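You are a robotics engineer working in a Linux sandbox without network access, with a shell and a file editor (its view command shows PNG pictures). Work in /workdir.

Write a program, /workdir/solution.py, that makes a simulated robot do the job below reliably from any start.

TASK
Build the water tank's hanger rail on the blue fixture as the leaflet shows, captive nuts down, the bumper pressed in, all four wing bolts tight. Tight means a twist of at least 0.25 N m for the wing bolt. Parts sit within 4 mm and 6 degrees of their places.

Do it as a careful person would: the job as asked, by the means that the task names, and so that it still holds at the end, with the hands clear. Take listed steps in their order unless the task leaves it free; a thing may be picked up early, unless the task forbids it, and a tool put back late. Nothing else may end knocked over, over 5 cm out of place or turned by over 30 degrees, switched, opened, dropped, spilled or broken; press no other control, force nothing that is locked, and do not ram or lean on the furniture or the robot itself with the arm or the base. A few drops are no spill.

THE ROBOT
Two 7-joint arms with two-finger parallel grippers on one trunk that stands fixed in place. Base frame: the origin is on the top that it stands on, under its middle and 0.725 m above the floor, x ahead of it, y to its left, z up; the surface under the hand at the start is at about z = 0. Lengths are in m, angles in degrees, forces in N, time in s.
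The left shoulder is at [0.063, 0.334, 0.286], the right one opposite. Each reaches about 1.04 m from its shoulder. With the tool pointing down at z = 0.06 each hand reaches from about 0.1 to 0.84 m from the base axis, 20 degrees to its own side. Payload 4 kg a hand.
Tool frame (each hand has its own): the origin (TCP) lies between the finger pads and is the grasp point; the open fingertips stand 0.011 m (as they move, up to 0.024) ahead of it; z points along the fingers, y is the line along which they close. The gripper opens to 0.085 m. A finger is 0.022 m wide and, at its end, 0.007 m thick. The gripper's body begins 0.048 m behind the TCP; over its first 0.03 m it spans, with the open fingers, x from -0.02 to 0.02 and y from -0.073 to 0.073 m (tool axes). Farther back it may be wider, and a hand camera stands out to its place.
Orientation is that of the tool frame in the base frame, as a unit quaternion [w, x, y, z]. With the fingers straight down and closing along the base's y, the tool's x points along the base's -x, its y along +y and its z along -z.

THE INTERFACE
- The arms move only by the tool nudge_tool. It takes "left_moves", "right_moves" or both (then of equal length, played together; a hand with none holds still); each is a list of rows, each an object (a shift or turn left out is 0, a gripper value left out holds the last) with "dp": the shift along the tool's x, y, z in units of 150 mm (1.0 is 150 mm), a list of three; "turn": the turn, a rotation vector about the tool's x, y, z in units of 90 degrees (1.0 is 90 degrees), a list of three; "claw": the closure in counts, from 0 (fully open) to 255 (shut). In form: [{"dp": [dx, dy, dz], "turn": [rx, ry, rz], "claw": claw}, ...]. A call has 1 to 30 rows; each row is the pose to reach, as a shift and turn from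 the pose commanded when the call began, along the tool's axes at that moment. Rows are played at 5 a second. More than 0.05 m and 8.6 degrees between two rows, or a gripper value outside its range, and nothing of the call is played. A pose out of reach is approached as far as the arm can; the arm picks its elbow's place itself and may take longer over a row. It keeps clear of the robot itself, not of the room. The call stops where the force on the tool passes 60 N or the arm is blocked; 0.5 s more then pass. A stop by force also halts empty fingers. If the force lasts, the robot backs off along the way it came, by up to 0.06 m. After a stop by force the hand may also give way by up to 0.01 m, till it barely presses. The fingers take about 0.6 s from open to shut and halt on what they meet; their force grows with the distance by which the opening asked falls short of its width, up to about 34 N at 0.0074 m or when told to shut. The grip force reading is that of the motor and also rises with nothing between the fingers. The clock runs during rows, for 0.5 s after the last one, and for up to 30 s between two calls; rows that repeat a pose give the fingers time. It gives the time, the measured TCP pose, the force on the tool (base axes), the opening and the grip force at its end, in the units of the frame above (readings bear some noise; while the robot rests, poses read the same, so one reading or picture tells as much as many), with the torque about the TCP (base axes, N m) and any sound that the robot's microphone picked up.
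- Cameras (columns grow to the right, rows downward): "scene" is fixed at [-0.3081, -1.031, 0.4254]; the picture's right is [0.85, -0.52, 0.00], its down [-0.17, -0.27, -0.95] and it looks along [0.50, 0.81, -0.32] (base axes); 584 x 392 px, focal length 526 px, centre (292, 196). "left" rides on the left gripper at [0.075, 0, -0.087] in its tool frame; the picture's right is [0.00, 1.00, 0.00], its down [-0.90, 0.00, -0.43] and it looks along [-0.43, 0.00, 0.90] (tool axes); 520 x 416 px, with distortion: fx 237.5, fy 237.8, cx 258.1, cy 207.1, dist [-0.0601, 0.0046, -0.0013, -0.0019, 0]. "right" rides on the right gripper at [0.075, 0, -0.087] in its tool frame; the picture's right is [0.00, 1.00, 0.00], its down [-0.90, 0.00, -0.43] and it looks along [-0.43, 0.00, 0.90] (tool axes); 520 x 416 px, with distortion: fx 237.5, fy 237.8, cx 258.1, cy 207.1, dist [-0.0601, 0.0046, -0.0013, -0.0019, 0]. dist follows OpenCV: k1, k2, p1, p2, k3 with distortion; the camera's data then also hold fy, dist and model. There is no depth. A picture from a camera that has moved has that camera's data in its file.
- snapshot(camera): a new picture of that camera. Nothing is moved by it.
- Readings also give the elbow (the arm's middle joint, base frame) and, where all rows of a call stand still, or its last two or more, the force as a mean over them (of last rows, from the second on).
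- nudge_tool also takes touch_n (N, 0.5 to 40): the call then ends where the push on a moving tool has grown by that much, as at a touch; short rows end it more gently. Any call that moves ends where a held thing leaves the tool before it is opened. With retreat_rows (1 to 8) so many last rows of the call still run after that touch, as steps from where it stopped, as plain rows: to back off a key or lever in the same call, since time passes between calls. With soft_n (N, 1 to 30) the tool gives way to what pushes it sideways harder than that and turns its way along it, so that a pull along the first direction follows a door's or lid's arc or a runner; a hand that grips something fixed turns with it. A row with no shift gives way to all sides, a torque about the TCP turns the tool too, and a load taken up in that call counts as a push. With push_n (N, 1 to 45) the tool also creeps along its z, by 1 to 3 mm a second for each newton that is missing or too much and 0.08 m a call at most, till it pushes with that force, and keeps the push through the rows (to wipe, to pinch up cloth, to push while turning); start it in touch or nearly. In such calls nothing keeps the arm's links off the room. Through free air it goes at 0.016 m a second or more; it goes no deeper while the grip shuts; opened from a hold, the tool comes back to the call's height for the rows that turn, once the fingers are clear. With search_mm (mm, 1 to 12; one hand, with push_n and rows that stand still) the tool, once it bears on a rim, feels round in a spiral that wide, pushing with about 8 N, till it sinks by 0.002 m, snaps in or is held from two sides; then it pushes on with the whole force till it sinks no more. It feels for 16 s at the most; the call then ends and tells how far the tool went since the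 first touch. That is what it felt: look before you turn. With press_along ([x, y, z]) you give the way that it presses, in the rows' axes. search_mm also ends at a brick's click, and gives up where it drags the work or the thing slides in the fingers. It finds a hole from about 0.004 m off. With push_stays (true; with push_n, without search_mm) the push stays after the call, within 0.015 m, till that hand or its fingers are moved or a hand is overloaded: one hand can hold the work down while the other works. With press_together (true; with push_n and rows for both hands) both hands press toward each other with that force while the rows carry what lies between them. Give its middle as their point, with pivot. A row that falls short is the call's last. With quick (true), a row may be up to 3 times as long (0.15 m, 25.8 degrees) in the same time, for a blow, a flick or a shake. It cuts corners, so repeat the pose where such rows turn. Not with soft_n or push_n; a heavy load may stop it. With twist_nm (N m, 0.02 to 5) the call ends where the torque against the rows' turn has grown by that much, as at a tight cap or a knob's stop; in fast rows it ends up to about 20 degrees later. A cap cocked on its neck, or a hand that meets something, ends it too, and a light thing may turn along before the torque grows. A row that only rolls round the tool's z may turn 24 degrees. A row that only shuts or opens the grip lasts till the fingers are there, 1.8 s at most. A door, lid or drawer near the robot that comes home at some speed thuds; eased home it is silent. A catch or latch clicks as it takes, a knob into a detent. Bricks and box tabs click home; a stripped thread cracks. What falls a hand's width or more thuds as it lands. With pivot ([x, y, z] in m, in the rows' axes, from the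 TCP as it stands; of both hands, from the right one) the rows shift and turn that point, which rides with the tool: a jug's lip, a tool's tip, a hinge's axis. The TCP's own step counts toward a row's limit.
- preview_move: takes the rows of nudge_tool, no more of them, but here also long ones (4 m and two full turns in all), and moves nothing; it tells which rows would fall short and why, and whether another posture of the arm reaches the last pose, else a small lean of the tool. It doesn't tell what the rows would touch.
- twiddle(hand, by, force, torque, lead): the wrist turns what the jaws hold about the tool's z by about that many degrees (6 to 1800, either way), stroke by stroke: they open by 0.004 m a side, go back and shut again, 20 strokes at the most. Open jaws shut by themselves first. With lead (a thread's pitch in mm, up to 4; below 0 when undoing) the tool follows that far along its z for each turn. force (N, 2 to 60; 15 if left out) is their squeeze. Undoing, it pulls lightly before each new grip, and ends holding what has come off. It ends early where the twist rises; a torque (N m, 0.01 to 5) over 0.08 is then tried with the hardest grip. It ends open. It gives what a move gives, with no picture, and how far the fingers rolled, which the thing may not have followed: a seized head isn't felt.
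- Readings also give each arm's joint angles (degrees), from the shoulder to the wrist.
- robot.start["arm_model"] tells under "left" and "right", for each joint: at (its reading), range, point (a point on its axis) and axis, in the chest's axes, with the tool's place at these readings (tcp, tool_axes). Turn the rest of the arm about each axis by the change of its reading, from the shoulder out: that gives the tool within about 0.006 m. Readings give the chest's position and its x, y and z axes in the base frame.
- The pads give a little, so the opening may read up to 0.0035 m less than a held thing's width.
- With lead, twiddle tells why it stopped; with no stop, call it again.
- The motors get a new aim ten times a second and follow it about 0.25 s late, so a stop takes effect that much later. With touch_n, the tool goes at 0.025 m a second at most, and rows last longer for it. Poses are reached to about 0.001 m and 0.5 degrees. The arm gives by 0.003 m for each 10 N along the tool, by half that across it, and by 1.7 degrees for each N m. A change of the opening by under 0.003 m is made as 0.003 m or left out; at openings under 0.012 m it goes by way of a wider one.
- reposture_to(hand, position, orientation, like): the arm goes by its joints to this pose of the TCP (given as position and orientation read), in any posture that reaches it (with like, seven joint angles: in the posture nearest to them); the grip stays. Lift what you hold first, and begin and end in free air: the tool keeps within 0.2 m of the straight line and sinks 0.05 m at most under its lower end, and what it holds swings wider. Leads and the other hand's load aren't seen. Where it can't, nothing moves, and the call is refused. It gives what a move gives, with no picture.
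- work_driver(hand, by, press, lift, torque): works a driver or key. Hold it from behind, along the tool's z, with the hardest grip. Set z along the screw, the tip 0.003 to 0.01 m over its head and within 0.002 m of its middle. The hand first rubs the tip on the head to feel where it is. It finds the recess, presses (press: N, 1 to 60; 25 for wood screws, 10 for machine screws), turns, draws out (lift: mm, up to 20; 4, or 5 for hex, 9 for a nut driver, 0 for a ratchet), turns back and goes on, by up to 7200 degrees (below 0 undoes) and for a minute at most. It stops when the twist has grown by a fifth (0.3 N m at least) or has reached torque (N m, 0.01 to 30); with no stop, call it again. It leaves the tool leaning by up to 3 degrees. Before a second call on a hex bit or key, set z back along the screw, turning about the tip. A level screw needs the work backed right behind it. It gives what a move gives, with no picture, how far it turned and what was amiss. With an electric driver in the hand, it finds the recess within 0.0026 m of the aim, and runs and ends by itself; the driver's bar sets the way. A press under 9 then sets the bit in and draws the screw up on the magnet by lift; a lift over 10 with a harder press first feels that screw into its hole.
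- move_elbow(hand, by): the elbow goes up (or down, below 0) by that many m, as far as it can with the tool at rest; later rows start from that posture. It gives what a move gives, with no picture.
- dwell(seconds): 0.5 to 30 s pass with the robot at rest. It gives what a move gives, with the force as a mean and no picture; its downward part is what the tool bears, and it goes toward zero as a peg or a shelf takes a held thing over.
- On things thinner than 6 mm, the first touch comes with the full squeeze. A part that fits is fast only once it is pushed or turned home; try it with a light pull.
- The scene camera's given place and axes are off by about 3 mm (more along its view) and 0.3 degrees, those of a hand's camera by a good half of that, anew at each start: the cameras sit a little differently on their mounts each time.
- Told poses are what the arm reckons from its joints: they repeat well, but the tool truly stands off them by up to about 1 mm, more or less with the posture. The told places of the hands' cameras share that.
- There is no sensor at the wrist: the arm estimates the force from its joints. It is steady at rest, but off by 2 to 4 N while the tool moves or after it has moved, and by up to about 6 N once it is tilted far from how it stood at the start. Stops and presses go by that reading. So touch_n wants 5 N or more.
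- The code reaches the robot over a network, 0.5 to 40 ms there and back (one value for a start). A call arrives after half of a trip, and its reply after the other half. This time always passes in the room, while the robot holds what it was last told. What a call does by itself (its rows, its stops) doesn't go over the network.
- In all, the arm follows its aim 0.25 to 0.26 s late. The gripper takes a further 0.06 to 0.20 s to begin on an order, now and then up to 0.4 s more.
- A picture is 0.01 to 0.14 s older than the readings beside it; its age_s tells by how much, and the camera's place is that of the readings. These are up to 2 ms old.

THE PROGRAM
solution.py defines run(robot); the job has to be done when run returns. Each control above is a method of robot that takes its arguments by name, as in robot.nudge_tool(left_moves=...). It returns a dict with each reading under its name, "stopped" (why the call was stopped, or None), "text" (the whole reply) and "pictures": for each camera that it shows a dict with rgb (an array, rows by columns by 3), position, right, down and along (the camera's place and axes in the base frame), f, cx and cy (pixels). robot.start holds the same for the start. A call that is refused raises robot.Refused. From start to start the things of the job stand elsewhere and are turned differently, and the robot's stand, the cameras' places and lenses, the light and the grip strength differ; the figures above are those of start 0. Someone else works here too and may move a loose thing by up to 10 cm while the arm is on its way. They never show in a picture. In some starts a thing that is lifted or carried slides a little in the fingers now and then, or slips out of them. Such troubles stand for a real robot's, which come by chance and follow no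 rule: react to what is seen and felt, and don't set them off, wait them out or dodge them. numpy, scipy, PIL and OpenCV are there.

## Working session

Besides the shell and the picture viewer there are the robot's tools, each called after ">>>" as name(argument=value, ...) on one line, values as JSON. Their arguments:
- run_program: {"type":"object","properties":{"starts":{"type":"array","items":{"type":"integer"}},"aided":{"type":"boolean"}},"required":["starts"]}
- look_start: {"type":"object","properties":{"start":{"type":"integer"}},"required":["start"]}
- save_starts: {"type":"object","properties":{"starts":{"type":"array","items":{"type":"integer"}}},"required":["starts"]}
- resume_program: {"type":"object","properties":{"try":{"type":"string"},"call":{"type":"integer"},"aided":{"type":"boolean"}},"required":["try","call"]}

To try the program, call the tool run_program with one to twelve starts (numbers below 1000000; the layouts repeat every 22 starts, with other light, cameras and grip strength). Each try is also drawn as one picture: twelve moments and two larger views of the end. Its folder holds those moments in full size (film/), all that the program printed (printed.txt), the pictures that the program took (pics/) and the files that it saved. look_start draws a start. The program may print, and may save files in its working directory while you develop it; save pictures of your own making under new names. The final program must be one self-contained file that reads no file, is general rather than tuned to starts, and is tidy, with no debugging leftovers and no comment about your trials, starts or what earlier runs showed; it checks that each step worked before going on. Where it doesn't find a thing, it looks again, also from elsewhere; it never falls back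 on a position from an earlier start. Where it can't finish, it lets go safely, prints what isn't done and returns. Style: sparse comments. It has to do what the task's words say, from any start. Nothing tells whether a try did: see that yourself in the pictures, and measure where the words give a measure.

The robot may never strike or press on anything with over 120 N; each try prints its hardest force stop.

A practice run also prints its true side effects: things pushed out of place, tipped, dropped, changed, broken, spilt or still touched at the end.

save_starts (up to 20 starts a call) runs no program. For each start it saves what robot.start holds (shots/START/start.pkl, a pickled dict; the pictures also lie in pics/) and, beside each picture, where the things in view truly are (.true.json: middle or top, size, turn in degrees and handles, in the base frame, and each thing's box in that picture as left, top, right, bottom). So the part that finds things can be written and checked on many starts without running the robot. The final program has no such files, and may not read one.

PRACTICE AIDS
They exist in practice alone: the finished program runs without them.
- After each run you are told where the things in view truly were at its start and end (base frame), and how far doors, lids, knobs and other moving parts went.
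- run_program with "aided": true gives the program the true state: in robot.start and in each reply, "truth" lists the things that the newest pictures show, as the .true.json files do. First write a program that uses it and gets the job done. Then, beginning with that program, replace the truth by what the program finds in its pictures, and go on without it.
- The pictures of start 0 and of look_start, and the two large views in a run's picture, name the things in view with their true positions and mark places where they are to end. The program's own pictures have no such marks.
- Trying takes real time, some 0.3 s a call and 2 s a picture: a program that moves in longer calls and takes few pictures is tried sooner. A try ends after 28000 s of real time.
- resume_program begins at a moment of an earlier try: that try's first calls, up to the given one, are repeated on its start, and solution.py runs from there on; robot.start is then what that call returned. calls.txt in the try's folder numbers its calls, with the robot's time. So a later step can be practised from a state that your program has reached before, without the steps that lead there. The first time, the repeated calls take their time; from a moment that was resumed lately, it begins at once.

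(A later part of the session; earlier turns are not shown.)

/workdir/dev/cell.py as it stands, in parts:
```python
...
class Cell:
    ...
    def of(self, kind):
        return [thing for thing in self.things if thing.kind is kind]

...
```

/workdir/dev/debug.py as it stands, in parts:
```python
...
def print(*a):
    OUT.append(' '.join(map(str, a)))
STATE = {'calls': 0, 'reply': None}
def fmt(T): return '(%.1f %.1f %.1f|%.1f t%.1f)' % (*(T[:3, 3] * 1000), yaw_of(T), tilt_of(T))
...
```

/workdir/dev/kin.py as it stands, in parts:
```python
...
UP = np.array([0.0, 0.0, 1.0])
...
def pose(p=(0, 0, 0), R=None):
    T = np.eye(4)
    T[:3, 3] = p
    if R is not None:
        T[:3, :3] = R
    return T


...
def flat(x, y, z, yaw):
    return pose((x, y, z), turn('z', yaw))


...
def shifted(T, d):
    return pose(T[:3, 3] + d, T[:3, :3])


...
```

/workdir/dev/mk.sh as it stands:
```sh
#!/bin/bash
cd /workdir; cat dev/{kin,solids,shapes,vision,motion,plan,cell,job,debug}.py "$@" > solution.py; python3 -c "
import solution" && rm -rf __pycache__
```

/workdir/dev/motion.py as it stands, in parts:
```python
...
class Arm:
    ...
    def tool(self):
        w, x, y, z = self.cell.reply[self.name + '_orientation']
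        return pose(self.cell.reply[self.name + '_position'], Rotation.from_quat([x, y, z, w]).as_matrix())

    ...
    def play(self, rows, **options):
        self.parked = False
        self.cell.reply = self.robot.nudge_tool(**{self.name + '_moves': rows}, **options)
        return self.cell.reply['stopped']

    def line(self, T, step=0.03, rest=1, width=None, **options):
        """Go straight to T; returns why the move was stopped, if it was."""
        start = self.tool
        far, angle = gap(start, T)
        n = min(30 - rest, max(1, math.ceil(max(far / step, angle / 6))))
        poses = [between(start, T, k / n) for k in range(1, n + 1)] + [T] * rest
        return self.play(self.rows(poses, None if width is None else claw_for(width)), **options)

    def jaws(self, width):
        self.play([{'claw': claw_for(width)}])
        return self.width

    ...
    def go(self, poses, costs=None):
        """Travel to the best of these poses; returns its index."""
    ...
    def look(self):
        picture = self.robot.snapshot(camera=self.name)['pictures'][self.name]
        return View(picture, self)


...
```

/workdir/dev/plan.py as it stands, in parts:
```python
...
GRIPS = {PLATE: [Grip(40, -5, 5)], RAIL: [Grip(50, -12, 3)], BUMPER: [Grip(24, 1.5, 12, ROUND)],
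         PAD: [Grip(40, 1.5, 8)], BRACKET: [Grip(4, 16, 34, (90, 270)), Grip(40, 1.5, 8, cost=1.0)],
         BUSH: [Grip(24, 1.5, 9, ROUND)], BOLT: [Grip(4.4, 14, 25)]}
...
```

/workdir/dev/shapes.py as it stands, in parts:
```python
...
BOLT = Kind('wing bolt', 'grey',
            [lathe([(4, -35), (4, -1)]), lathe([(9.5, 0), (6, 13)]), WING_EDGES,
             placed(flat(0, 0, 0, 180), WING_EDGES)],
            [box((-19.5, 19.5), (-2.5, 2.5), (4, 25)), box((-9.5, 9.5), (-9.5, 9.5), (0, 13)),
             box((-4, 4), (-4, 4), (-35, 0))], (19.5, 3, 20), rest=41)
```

View /tmp/a.png

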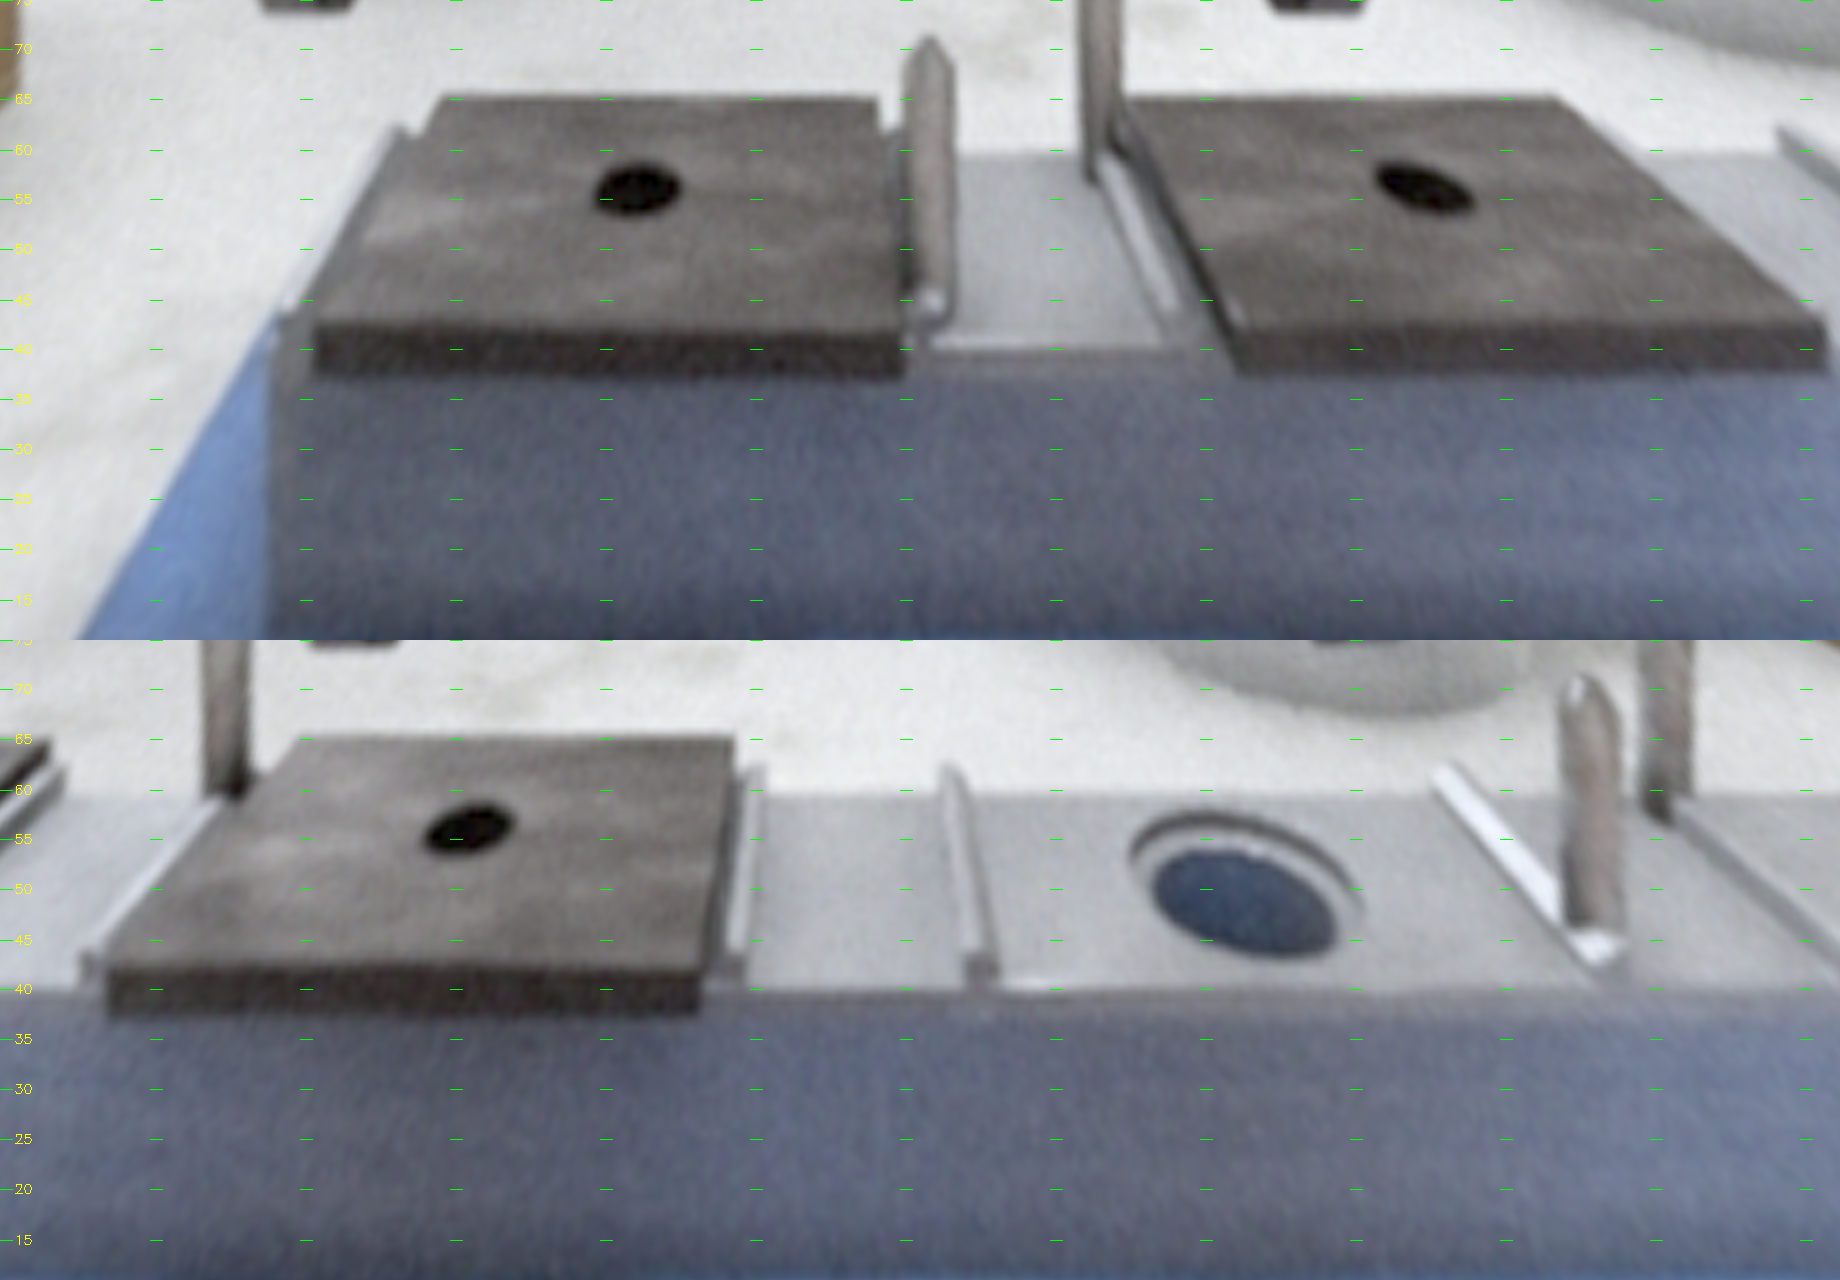

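```bash
cd /workdir; grep checkpoint runs/012_start21/out.txt | tail -2; tail -22 runs/012_start21/out.txt | cut -c1-330; cat > /tmp/x.py <<'E'
RESUME = ('012_start21', CALL)
def resumed(cell):
    L, R = cell.arms
    bolt = min(cell.of(BOLT), key=lambda t: abs(t.T[1, 3] - 0.17))
    T = flat(0.2108, 0.1708, 0.078, -45)
    grip = GRIPS[BOLT][0]
    R.jaws(0.05)
    aim = T @ grip.tool(0, 0)
    R.go([shifted(aim, 0.05 * UP), shifted(T @ grip.tool(180, 0), 0.05 * UP)], [0, 9])
    R.look()
    print('joints', R.joints)
    R.jaws(0.02)
    R.line(aim, step=0.004, touch_n=10)
    R.look()
    for k in range(16):
        R.jaws(0)
        rows = [{'turn': [0, 0, 22.5 * j / 90]} for j in range(1, 9)]
        stopped = R.play(rows + rows[-1:], twist_nm=0.3, push_n=4)
        R.look()
        t = [t for t in STATE['truth'] if t['name'] == 'wing bolt' and abs(t['centre'][1] - 0.17) < 0.01]
        print('* stroke', k, stopped, fmt(R.tool), [(a['centre'], a['yaw']) for a in t])
        if stopped: break
        z = R.tool[2, 3]
        R.jaws(0.048)
        back = pose((aim[0, 3], aim[1, 3], z + 0.009), R.tool[:3, :3])
        R.line(back, rest=0)
        R.play([{'turn': [0, 0, -22.5 * j / 90]} for j in range(1, 9)])
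        R.line(pose((aim[0, 3], aim[1, 3], z), aim[:3, :3]))
E
c=$(grep checkpoint runs/012_start21/out.txt | tail -1 | cut -d' ' -f3); sed -i "s/CALL/$c/" /tmp/x.py; dev/mk.sh /tmp/x.py
```

```text
* checkpoint 410
* checkpoint 429
  c411 t820 nudge r  p[221.6, 255.0, 157.3] f[-0.0, 0.0, 0.0] m[0.19, 0.11, -0.06] w20.0 g0  
  c412 t825 repos r  p[203.1, -229.5, 201.9] f[2.0, -0.0, 2.0] m[0.33, 0.35, -0.14] w20.0 g0  
  c413 t826 nudge r  p[202.7, -229.4, 126.7] f[1.0, -0.0, 0.0] m[0.19, 0.2, -0.02] w20.0 g0  
* [c414 p99] refit wing bolt (203.2 -235.6 41.0|92.3 t0.0) d(0.2 -0.6 0.0|0.0 0.0 -0.1) met 0.56 truth-est[7.8 316.6 37.0 y42]
  c415 t827 nudge r  p[202.4, -229.2, 104.8] f[0.0, -0.0, 1.0] m[0.25, 0.02, 0.06] w20.0 g0  
  c416 t829 nudge r {'touch_n': 10} p[203.6, -229.2, 81.6] f[1.0, -0.0, 2.0] m[0.37, 0.15, 0.06] w20.0 g0  
* [c417 p100] refit wing bolt (203.1 -235.8 41.0|93.1 t0.0) d(0.1 -0.8 0.0|0.0 0.0 0.6) met 0.43 truth-est[7.9 316.8 37.0 y41]
  c418 t830 nudge r  p[203.6, -229.2, 81.6] f[1.0, -0.0, 2.0] m[0.35, 0.17, 0.05] w4.5 g34  
  c419 t831 nudge r  p[203.3, -228.8, 127.3] f[0.0, -1.0, -2.0] m[0.24, 0.16, -0.23] w0.0 g30 STOP stopped in row 4 (right hand): the held thing left the tool; the commanded pose is now the measured one stopped in row 4 (right hand): the held thing left the tool; the commanded pose is now the measured one
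* [c420 p101] held wing bolt d(-0.0 1.2 -1.3|-0.4 -0.0 -0.0) met 0.14 truth-est[7.3 315.4 -8.7 y42]
  c421 t832 nudge r  p[202.8, -229.1, 185.6] f[0.0, -0.0, -1.0] m[0.21, 0.13, -0.16] w0.0 g30  
  c422 t839 repos r  p[214.2, 346.8, 232.1] f[1.0, -1.0, -2.0] m[0.41, 0.24, -0.09] w0.0 g30  
  c423 t840 nudge r  p[214.3, 346.6, 161.3] f[0.0, 1.0, -2.0] m[-0.01, 0.23, 0.26] w0.0 g30  
* [c424 p102] held wing bolt d(-1.5 0.8 1.4|1.1 1.9 -0.0) met 0.08 truth-est[2.0 -90.5 -42.7 y55]
* [c424 p102] refit fixture (209.4 216.1 0.0|90.2 t0.0) d(-0.4 1.2 0.0|0.0 0.0 0.0) met 1.00 
  c425 t841 nudge r  p[215.0, 348.2, 145.1] f[0.0, -1.0, -1.0] m[0.35, 0.16, 0.14] w0.0 g30  
  c426 t846 nudge r {'touch_n': 8} p[214.3, 347.2, 106.7] f[1.0, -2.0, 1.0] m[0.32, -0.03, 0.05] w0.0 g30  
* [c426 p102] short -0.0049
  c427 t847 nudge r  p[214.3, 347.2, 106.6] f[1.0, -2.0, 1.0] m[0.34, -0.02, 0.05] w14.1 g0  
  c428 t848 nudge r  p[214.3, 346.4, 152.1] f[-0.0, -1.0, -4.0] m[0.31, 0.16, -0.11] w14.1 g0  
* [c429 p103] refit wing bolt (208.7 350.5 71.9|-30.3 t0.5) d(-0.8 0.5 0.9|-0.4 -0.4 -0.4) met 0.29 truth-est[2.3 -91.5 6.1 y55]
* checkpoint 429
```

```bash
cd /workdir; ls dev; wc -l dev/*.py; cat /tmp/x.py; cat dev/mk.sh
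```

```text
base.py
cell.py
debug.py
geo.py
job.py
kin.py
mk.sh
mont.py
motion.py
plan.py
pv.py
shapes.py
solids.py
tp.py
tv.py
vision.py
xbase.py
   56 dev/base.py
  157 dev/cell.py
   88 dev/debug.py
   37 dev/geo.py
   95 dev/job.py
  156 dev/kin.py
   12 dev/mont.py
  226 dev/motion.py
   79 dev/plan.py
    7 dev/pv.py
  147 dev/shapes.py
   82 dev/solids.py
   43 dev/tp.py
   65 dev/tv.py
  242 dev/vision.py
   44 dev/xbase.py
 1536 total
RESUME = ('012_start21', 429)
def resumed(cell):
    L, R = cell.arms
    bolt = min(cell.of(BOLT), key=lambda t: abs(t.T[1, 3] - 0.17))
    T = flat(0.2108, 0.1708, 0.078, -45)
    grip = GRIPS[BOLT][0]
    R.jaws(0.05)
    aim = T @ grip.tool(0, 0)
    R.go([shifted(aim, 0.05 * UP), shifted(T @ grip.tool(180, 0), 0.05 * UP)], [0, 9])
    R.look()
    print('joints', R.joints)
    R.jaws(0.02)
    R.line(aim, step=0.004, touch_n=10)
    R.look()
    for k in range(16):
        R.jaws(0)
        rows = [{'turn': [0, 0, 22.5 * j / 90]} for j in range(1, 9)]
        stopped = R.play(rows + rows[-1:], twist_nm=0.3, push_n=4)
        R.look()
        t = [t for t in STATE['truth'] if t['name'] == 'wing bolt' and abs(t['centre'][1] - 0.17) < 0.01]
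        print('* stroke', k, stopped, fmt(R.tool), [(a['centre'], a['yaw']) for a in t])
        if stopped: break
        z = R.tool[2, 3]
        R.jaws(0.048)
        back = pose((aim[0, 3], aim[1, 3], z + 0.009), R.tool[:3, :3])
        R.line(back, rest=0)
        R.play([{'turn': [0, 0, -22.5 * j / 90]} for j in range(1, 9)])
        R.line(pose((aim[0, 3], aim[1, 3], z), aim[:3, :3]))
#!/bin/bash
cd /workdir; cat dev/{kin,solids,shapes,vision,motion,plan,cell,job,debug}.py "$@" > solution.py; python3 -c "
import solution" && rm -rf __pycache__
```

```bash
cd /workdir/dev; cat kin.py solids.py shapes.py
```

```text
import collections
import copy
import functools
import itertools
import math

import cv2
import numpy as np
from scipy.optimize import least_squares
from scipy.spatial.transform import Rotation

HANDS = ('left', 'right')
UP = np.array([0.0, 0.0, 1.0])


# ---------------------------------------------------------------- poses

def pose(p=(0, 0, 0), R=None):
    T = np.eye(4)
    T[:3, 3] = p
    if R is not None:
        T[:3, :3] = R
    return T


def turn(axis, deg):
    return Rotation.from_euler(axis, deg, degrees=True).as_matrix()


def flat(x, y, z, yaw):
    return pose((x, y, z), turn('z', yaw))


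def inv(T):
    return pose(-T[:3, :3].T @ T[:3, 3], T[:3, :3].T)


def apply(T, pts):
    return np.asarray(pts, float) @ T[:3, :3].T + T[:3, 3]


def shifted(T, d):
    return pose(T[:3, 3] + d, T[:3, :3])


def yaw_of(T):
    return math.degrees(math.atan2(T[1, 0], T[0, 0]))


def tilt_of(T):
    return math.degrees(math.acos(np.clip(T[2, 2], -1, 1)))


def rotvec(R):
    return Rotation.from_matrix(R).as_rotvec()


def twist(v):
    return pose(v[:3], Rotation.from_rotvec(v[3:]).as_matrix())


def gap(A, B):
    return (float(np.linalg.norm(A[:3, 3] - B[:3, 3])),
            math.degrees(np.linalg.norm(rotvec(A[:3, :3].T @ B[:3, :3]))))


def between(A, B, t):
    R = A[:3, :3] @ Rotation.from_rotvec(t * rotvec(A[:3, :3].T @ B[:3, :3])).as_matrix()
    return pose(A[:3, 3] + t * (B[:3, 3] - A[:3, 3]), R)


def wrap(deg, period=360.0):
    return (deg + period / 2) % period - period / 2


def pointing_down(yaw, lean=0.0):
    """Tool axes: fingers down, the camera toward `yaw`; a lean above 0 lifts the camera's side."""
    return turn('z', yaw) @ np.diag([1.0, -1.0, -1.0]) @ turn('y', lean)


# ---------------------------------------------------------------- kinematics

class Chain:
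    """One arm as a product of turns about its joint axes, for many postures at once."""

    def __init__(self, model, chest):
        self.axis = np.array(model['axis'], float) @ chest[:3, :3].T
        self.axis /= np.linalg.norm(self.axis, axis=1)[:, None]
        self.point = apply(chest, model['point'])
        u, _, vt = np.linalg.svd(np.array(model['tool_axes'], float).T)
        self.tool = chest @ pose(model['tcp'], u @ vt)
        self.limits = np.array(model['range'], float)
        frames = self.frames(-np.array([model['at']], float))[0]
        self.axis = np.einsum('jab,jb->ja', frames[:, :3, :3], self.axis)
        self.point = np.einsum('jab,jb->ja', frames[:, :3, :3], self.point) + frames[:, :3, 3]
        self.tool = frames[6] @ self.tool
        self.shoulder = np.array([*self.point[0, :2], self.point[1, 2]])
        self.upper = self.point[3, 2] - self.point[1, 2]
        self.fore = self.point[5, 2] - self.point[3, 2]
        self.hand = self.tool[2, 3] - self.point[5, 2]

    def frames(self, q):
        a = np.radians(q)[..., None, None]
        K = np.cross(np.eye(3), self.axis[:, None])
        R = np.eye(3) + np.sin(a) * K + (1 - np.cos(a)) * (K @ K)
        F = np.zeros(q.shape + (4, 4))
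        F[..., :3, :3] = R
        F[..., :3, 3] = self.point - np.einsum('njab,jb->nja', R, self.point)
        F[..., 3, 3] = 1
        for j in range(1, 7):
            F[:, j] = F[:, j - 1] @ F[:, j]
        return F

    def forward(self, q):
        """Tool poses, and the joints' points and axes."""
        F = self.frames(np.atleast_2d(np.asarray(q, float)))
        points = np.einsum('njab,jb->nja', F[..., :3, :3], self.point) + F[..., :3, 3]
        return F[:, 6] @ self.tool, points, np.einsum('njab,jb->nja', F[..., :3, :3], self.axis)

    def seeds(self, T, flip):
        """Elbow-up postures of the ideal arm; `flip` (1 or -1) is the way the wrist bends."""
        w = T[:, :3, 3] - self.hand * T[:, :3, 2] - self.shoulder
        d = np.clip(np.linalg.norm(w, axis=1), 0.2, self.upper + self.fore - 0.003)
        bend = np.arccos((d ** 2 - self.upper ** 2 - self.fore ** 2) / (2 * self.upper * self.fore))
        lift = np.arccos((d ** 2 + self.upper ** 2 - self.fore ** 2) / (2 * self.upper * d))
        q = np.zeros((len(T), 7))
        q[:, 0] = np.arctan2(w[:, 1], w[:, 0]) * self.axis[0, 2]
        q[:, 1] = (np.arctan2(np.hypot(w[:, 0], w[:, 1]), w[:, 2]) - lift) * self.axis[1, 1]
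        q[:, 3] = bend * self.axis[3, 1]
        W = self.frames(np.degrees(q))[:, 3, :3, :3].transpose(0, 2, 1) @ T[:, :3, :3] @ self.tool[:3, :3].T
        q[:, 4] = np.arctan2(flip * W[:, 1, 2], flip * W[:, 0, 2]) * self.axis[4, 2]
        q[:, 5] = flip * np.arccos(np.clip(W[:, 2, 2], -1, 1)) * self.axis[5, 1]
        q[:, 6] = np.arctan2(flip * W[:, 2, 1], -flip * W[:, 2, 0]) * self.axis[6, 2]
        return np.degrees(q)

    def solve(self, T, q, rounds=8):
        """Postures near q that reach the poses T, and which of them do."""
        q = np.array(q, float)
        for _ in range(rounds + 1):
            now, points, axes = self.forward(q)
            spin = Rotation.from_matrix(T[:, :3, :3] @ now[:, :3, :3].transpose(0, 2, 1)).as_rotvec()
            err = np.concatenate([T[:, :3, 3] - now[:, :3, 3], 0.3 * spin], 1)
            miss = np.linalg.norm(err, axis=1)
            if miss.max() < 2e-4:
                break
            J = np.concatenate([np.cross(axes, now[:, None, :3, 3] - points), 0.3 * axes], 2)
            step = J @ np.linalg.solve(J.transpose(0, 2, 1) @ J + 1e-4 * np.eye(6), err[..., None])
            step = np.degrees(step[..., 0])
            q += step * np.minimum(1, 20 / (np.abs(step).max(1) + 1e-9))[:, None]
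        return q, miss < 1e-3

    def slack(self, q):
        """Degrees to spare before a joint's stop; the stretched elbow counts as a stop."""
        room = np.minimum(q - self.limits[:, 0], self.limits[:, 1] - q)
        room[..., 3] = np.minimum(3 * (self.limits[3, 1] - q[..., 3]), q[..., 3] - 10)
        return room.min(-1)


# ---------------------------------------------------------------- solids

def box(x, y, z):
    """A box as (pose, half sizes), from its spans in millimetres."""
    span = np.array([x, y, z], float) / 1000
    return pose(span.mean(1)), np.abs(span[:, 1] - span[:, 0]) / 2


def moved(T, boxes, grow=0.0):
    return [(T @ B, half + grow) for B, half in boxes]


def stack(boxes):
    return np.array([B for B, _ in boxes]), np.array([half for _, half in boxes])


def corners(B, half):
    return apply(B, np.array(list(itertools.product((-1, 1), repeat=3))) * half)


def ball_gaps(centres, radii, B, half):
    """Distances between balls (..., n) and boxes (..., m), as (..., n, m)."""
    d = centres[..., :, None, :] - B[..., None, :, :3, 3]
    local = np.abs(np.einsum('...nma,...mab->...nmb', d, B[..., :3, :3])) - half
    return np.linalg.norm(np.maximum(local, 0), axis=-1) + np.minimum(local.max(-1), 0) - radii[:, None]


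def box_gaps(A, a, B, b):
    """Separation of pairs of boxes, by the widest gap along a separating axis."""
    R = A[:, :3, :3].transpose(0, 2, 1) @ B[:, :3, :3]
    t = np.einsum('na,nab->nb', B[:, :3, 3] - A[:, :3, 3], A[:, :3, :3])
    cols = R.transpose(0, 2, 1)
    crossed = np.cross(np.eye(3)[None, :, None], cols[:, None]).reshape(len(A), 9, 3)
    axes = np.concatenate([np.broadcast_to(np.eye(3), R.shape), cols, crossed], 1)
    size = np.linalg.norm(axes, axis=2)
    reach = (np.abs(axes) * a[:, None]).sum(2) + (np.abs(axes @ R) * b[:, None]).sum(2)
    wide = (np.abs((axes * t[:, None]).sum(2)) - reach) / np.maximum(size, 1e-3)
    return np.where(size > 1e-3, wide, -1).max(1)


def tip_ahead(width):
    """How far the fingertips stand ahead of the TCP at this opening."""
    return math.sqrt(0.05715 ** 2 - (width / 2 - 0.0052) ** 2) - 0.0323


def finger_boxes(width):
    """Pad ends, pads, knuckles, links and palm in the tool frame."""
    w, t = 500 * width, 1000 * tip_ahead(width)
    spans = [(11, w, w + 7.5, t - 7, t), (11, w, w + 13.5, t - 38, t - 6),
             (15, w + 1, w + 32, -50, t - 37), (19.5, min(w, 8), w + 14, -60, t - 39)]
    out = [box((-x, x), (s * y0, s * y1), (z0, z1)) for x, y0, y1, z0, z1 in spans for s in (1, -1)]
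    return out + [box((-20, 20), (-max(68, w + 32), max(68, w + 32)), (-100, -48))]


CAMERA = pose((0.075, 0, -0.087), turn('y', -25.5) @ turn('z', 90))
HAND_BODY = [(CAMERA @ pose((0, 0, -0.013)), np.array([0.016, 0.016, 0.012])),
             box((36, 68), (-6, 6), (-128, -104)), box((30, 83), (-47, 47), (-166, -142)),
             box((-56, -28), (-16, 16), (-123, -82)), box((-32, 32), (-32, 32), (-150, -100))]
POLE = [box((-95, 78), (-28, 28), (70, 118)), box((-50, 50), (-50, 50), (0, 75)),
        (pose((-0.085, 0, 0.46), turn('y', -13.5)), np.array([0.022, 0.022, 0.37])),
        box((-230, -70), (-100, 100), (720, 980))]


def hand_boxes(width):
    """The hand with the room that each piece of it should be left."""
    fingers = finger_boxes(width)
    same = np.eye(4)
    return (moved(same, fingers[:2], 0.0004) + moved(same, fingers[2:4], 0.001)
            + moved(same, fingers[4:], 0.003) + moved(same, HAND_BODY, 0.006))


def link_balls(points, tool):
    """Balls along an arm: four for its column and shoulder, then the moving links."""
    foot = points[:, 0] * [1, 1, 0]
    spec = [(foot, points[:, 1], (0.1, 0.32, 0.54, 0.76), 0.052), (points[:, 1], points[:, 1], (0,), 0.068),
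            (points[:, 1], points[:, 3], (0.2, 0.35, 0.5, 0.65, 0.8), 0.054), (points[:, 3], points[:, 3], (0,), 0.068),
            (points[:, 3], points[:, 5], (0.2, 0.4, 0.6, 0.8), 0.048), (points[:, 5], points[:, 5], (0,), 0.056),
            (points[:, 5], tool[:, :3, 3], (0.15, 0.3, 0.45, 0.57), 0.043)]
    centres = np.stack([a + t * (b - a) for a, b, ts, _ in spec for t in ts], 1)
    return centres, np.array([r for _, _, ts, r in spec for _ in ts])


# ---------------------------------------------------------------- shapes
# An edge sample is four rows: its place, the normals of the two faces that meet
# there, and a flag for rims, which count also where they are no outline.

def samples(places, first, second, rim=False):
    places = np.array(places, float) / 1000
    return np.stack(np.broadcast_arrays(places, first, second, np.full(3, float(rim))), 1)


def prism(outline, z0, z1, step=3.0, rim=False):
    """Edges of an upright prism whose outline (mm) runs counter-clockwise."""
    points = np.array(outline, float)
    sides = np.roll(points, -1, 0) - points
    lengths = np.linalg.norm(sides, axis=1)
    normals = np.c_[sides[:, 1], -sides[:, 0], 0 * lengths] / lengths[:, None]
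    heights = np.arange(z0 + step / 2, z1, step)
    out = []
    for k, (p, side, length) in enumerate(zip(points, sides, lengths)):
        n = max(1, round(length / step))
        xy = p + (np.arange(n)[:, None] + 0.5) / n * side
        out += [samples(np.c_[xy, np.full(n, z1)], UP, normals[k], rim),
                samples(np.c_[xy, np.full(n, z0)], -UP, normals[k]),
                samples(np.c_[np.tile(p, (len(heights), 1)), heights], normals[k - 1], normals[k])]
    return np.concatenate(out)


def slab(x, y, z0, z1, step=3.0, rim=False):
    return prism([(x, y), (-x, y), (-x, -y), (x, -y)], z0, z1, step, rim)


def circle(r, n, x=0.0, y=0.0):
    a = np.arange(n) * 2 * np.pi / n
    return np.c_[x + r * np.cos(a), y + r * np.sin(a)]


def hole(x, y, r, z0, z1):
    """A hole that is seen through; one with no depth stands for a dark hole's rim."""
    edges = prism(circle(r, int(8 + 2 * r), x, y)[::-1], z0, z1, 100, z0 == z1)
    return edges[edges[:, 1, 2] > 0] if z0 == z1 else edges


def lathe(profile, n=32):
    """Edges of a turned solid; its profile (r, z in mm) runs from the bottom to the top."""
    profile = np.array(profile, float)
    along = np.diff(profile, axis=0)
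    faces = np.vstack([(0, -1), along[:, ::-1] * (1, -1) / np.linalg.norm(along, axis=1)[:, None], (0, 1)])

    def spun(rz, shift=0.0):
        a = (np.arange(n) + shift) * 2 * np.pi / n
        return np.c_[rz[0] * np.cos(a), rz[0] * np.sin(a), np.full(n, rz[1])]

    out = []
    for k, point in enumerate(profile):
        cap, side = sorted(faces[k:k + 2], key=lambda f: -abs(f[1]))
        out.append(samples(spun(point), spun(cap), spun(side)))
    for point, side, face in zip(profile, along, faces[1:]):
        count = round(np.linalg.norm(side) / 2)
        out += [samples(spun(point + (k + 0.5) / count * side), spun(face, -0.5), spun(face, 0.5))
                for k in range(count)]
    return np.concatenate(out)


def placed(T, edges):
    out = edges.copy()
    out[:, :3] = edges[:, :3] @ T[:3, :3].T
    out[:, 0] += T[:3, 3]
    return out


def ramp(value, low, high):
    return np.clip((value - low) / (high - low), 0, 1)


def tint(rgb, hue, spread, least):
    """How well colours agree with a hue (degrees) of at least some strength."""
    u, v = rgb[..., 0] - rgb[..., 1], rgb[..., 1] - rgb[..., 2]
    off = np.abs(wrap(np.degrees(np.arctan2(v, u)) - hue))
    return ramp(off, 1.4 * spread, 0.7 * spread) * ramp(chroma(rgb), 0.6 * least, 1.2 * least)


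def chroma(rgb):
    return (rgb.max(-1) - rgb.min(-1)) / (rgb.mean(-1) + 0.08)


COLOURS = {
    'blue': lambda rgb: tint(rgb, -117, 30, 0.25),
    'red': lambda rgb: tint(rgb, 6, 16, 0.3),
    'brass': lambda rgb: tint(rgb, 85, 22, 0.25),
    'wood': lambda rgb: tint(rgb, 50, 14, 0.25),
    'black': lambda rgb: ramp(rgb.max(-1), 0.52, 0.36) * ramp(chroma(rgb), 0.45, 0.3),
    'grey': lambda rgb: ramp(chroma(rgb), 0.36, 0.2),
    'ivory': lambda rgb: ramp(chroma(rgb), 0.36, 0.2) * ramp(rgb.mean(-1), 0.35, 0.55),
}


class Kind:
    """A kind of thing. Its frame lies in the face that it is seated on, x along its length."""

    def __init__(self, name, colour, edges, boxes, face, holes=(), rest=0.0, period=180, least=0.75):
        self.name, self.colour, self.edges, self.boxes = name, COLOURS[colour], np.concatenate(edges), boxes
        self.face, self.holes, self.rest, self.period, self.least = face, holes, rest / 1000, period, least


NESTS = (-135, -45, 45, 135)
SLOTS = (-81, -27, 27, 81)
PINS = ((-102, -11), (-78, 11), (78, -11), (102, 11))
STRIP_HOLES = ((-45, 0, 7.7), (45, 0, 7.7), (-12, -11, 3.7), (12, 11, 3.7))
RAIL_HOLES = [(x, 0, 6) for x in NESTS] + [(x, y, 3.5) for x, y in PINS] + [(0, 0, 4.2)]
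WING = [(6, 4), (12, 7), (17, 12), (19.5, 18), (18.5, 23), (14.5, 25), (10.5, 23.5), (7, 18.5), (4.5, 14)]
WING_EDGES = placed(pose(R=turn('x', 90)), prism(WING, -2.2, 2.2, 2))

FIXTURE = Kind('fixture', 'blue',
               [slab(190, 45, 0, 6, 5)] + [hole(x, 0, 10.25, 36, 36) for x in NESTS],
               [box((-190, 190), (-45, 45), (0, 6)), box((-172, 172), (-17, 17), (0, 36))]
               + [box((x - 3, x + 3), (y - 3, y + 3), (0, 65)) for x, y in PINS], (190, 45, 6))
RACK = Kind('rack', 'wood', [slab(85, 70, 0, 5)],
            [box((-85, 85), (-70, 70), (0, 6))]
            + [box((x - 3.5, x + 3.5), (-66, 66), (0, 25)) for x in (-65, -25, 25, 65)], (85, 70, 10), least=0.5)
BOARD = Kind('board', 'wood', [slab(99, 54, 0, 30)], [box((-99, 99), (-54, 54), (0, 30))], (99, 54, 30))
BLOCK = Kind('block', 'wood', [slab(22.5, 22.5, 0, 16)], [box((-23, 23), (-23, 23), (0, 16))],
             (22.5, 22.5, 16), [(0, 0, 13)], period=90)
CARTONS = [Kind('carton', 'wood', [slab(x, 75, 0, 100, 6)], [box((-x, x), (-75, 75), (0, 100))], (x, 75, 100))
           for x in (110, 130)]
EASEL = pose((0, 0, 0.003), turn('x', 60))
LEAFLET = Kind('leaflet', 'ivory', [placed(EASEL @ pose((0, 0.15, 0)), slab(200, 150, -3, 0, 6))],
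               moved(EASEL, [box((-208, 208), (0, 310), (-60, 6))]), None)
PLATE = Kind('anchor plate', 'grey', [slab(29, 20, 0, 5, 2), hole(0, 0, 5, 5, 5)],
             [box((-29, 29), (-20, 20), (0, 5)), box((-9, 9), (-9, 9), (-12.5, 0))], (29, 20, 5), rest=25, least=0.55)
RAIL = Kind('rail', 'red', [slab(170, 25, -15, 3, 4)] + [hole(*h, 3, 3) for h in RAIL_HOLES],
            [box((-170, 170), (-25, 25), (-15, 3))], (170, 25, 3), rest=15)
BUMPER = Kind('bumper', 'black', [lathe([(12, 0), (12, 11), (11, 13.8), (8.5, 15)])],
              [box((-12, 12), (-12, 12), (0, 15)), box((-4, 4), (-4, 4), (-5, 0))], (12, None, 10),
              rest=16, period=0)
PAD = Kind('pad', 'black', [slab(66, 20, 0, 8)] + [hole(*h, 0, 8) for h in STRIP_HOLES[:2]],
           [box((-66, 66), (-20, 20), (0, 8))], (66, 20, 8), STRIP_HOLES[:2])
BRACKET = Kind('bracket', 'brass', [slab(66, 20, 0, 4)] + [hole(*h, 0, 4) for h in STRIP_HOLES],
               [box((-66, 66), (-20, 20), (0, 4)), box((-2, 2), (-20, 20), (4, 34))], (66, 20, 4), STRIP_HOLES[:2])
BUSH = Kind('bush', 'ivory', [prism(circle(12, 32), 0, 9, 2, True), hole(0, 0, 5.5, 9, 9)],
            [box((-12, 12), (-12, 12), (0, 9)), box((-7.5, 7.5), (-7.5, 7.5), (-10, 0))], (12, None, 9),
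            [(0, 0, 5.5)], rest=30, period=0)
BOLT = Kind('wing bolt', 'grey',
            [lathe([(4, -35), (4, -1)]), lathe([(9.5, 0), (6, 13)]), WING_EDGES,
             placed(flat(0, 0, 0, 180), WING_EDGES)],
            [box((-19.5, 19.5), (-2.5, 2.5), (4, 25)), box((-9.5, 9.5), (-9.5, 9.5), (0, 13)),
             box((-4, 4), (-4, 4), (-35, 0))], (19.5, 3, 20), rest=41)
```

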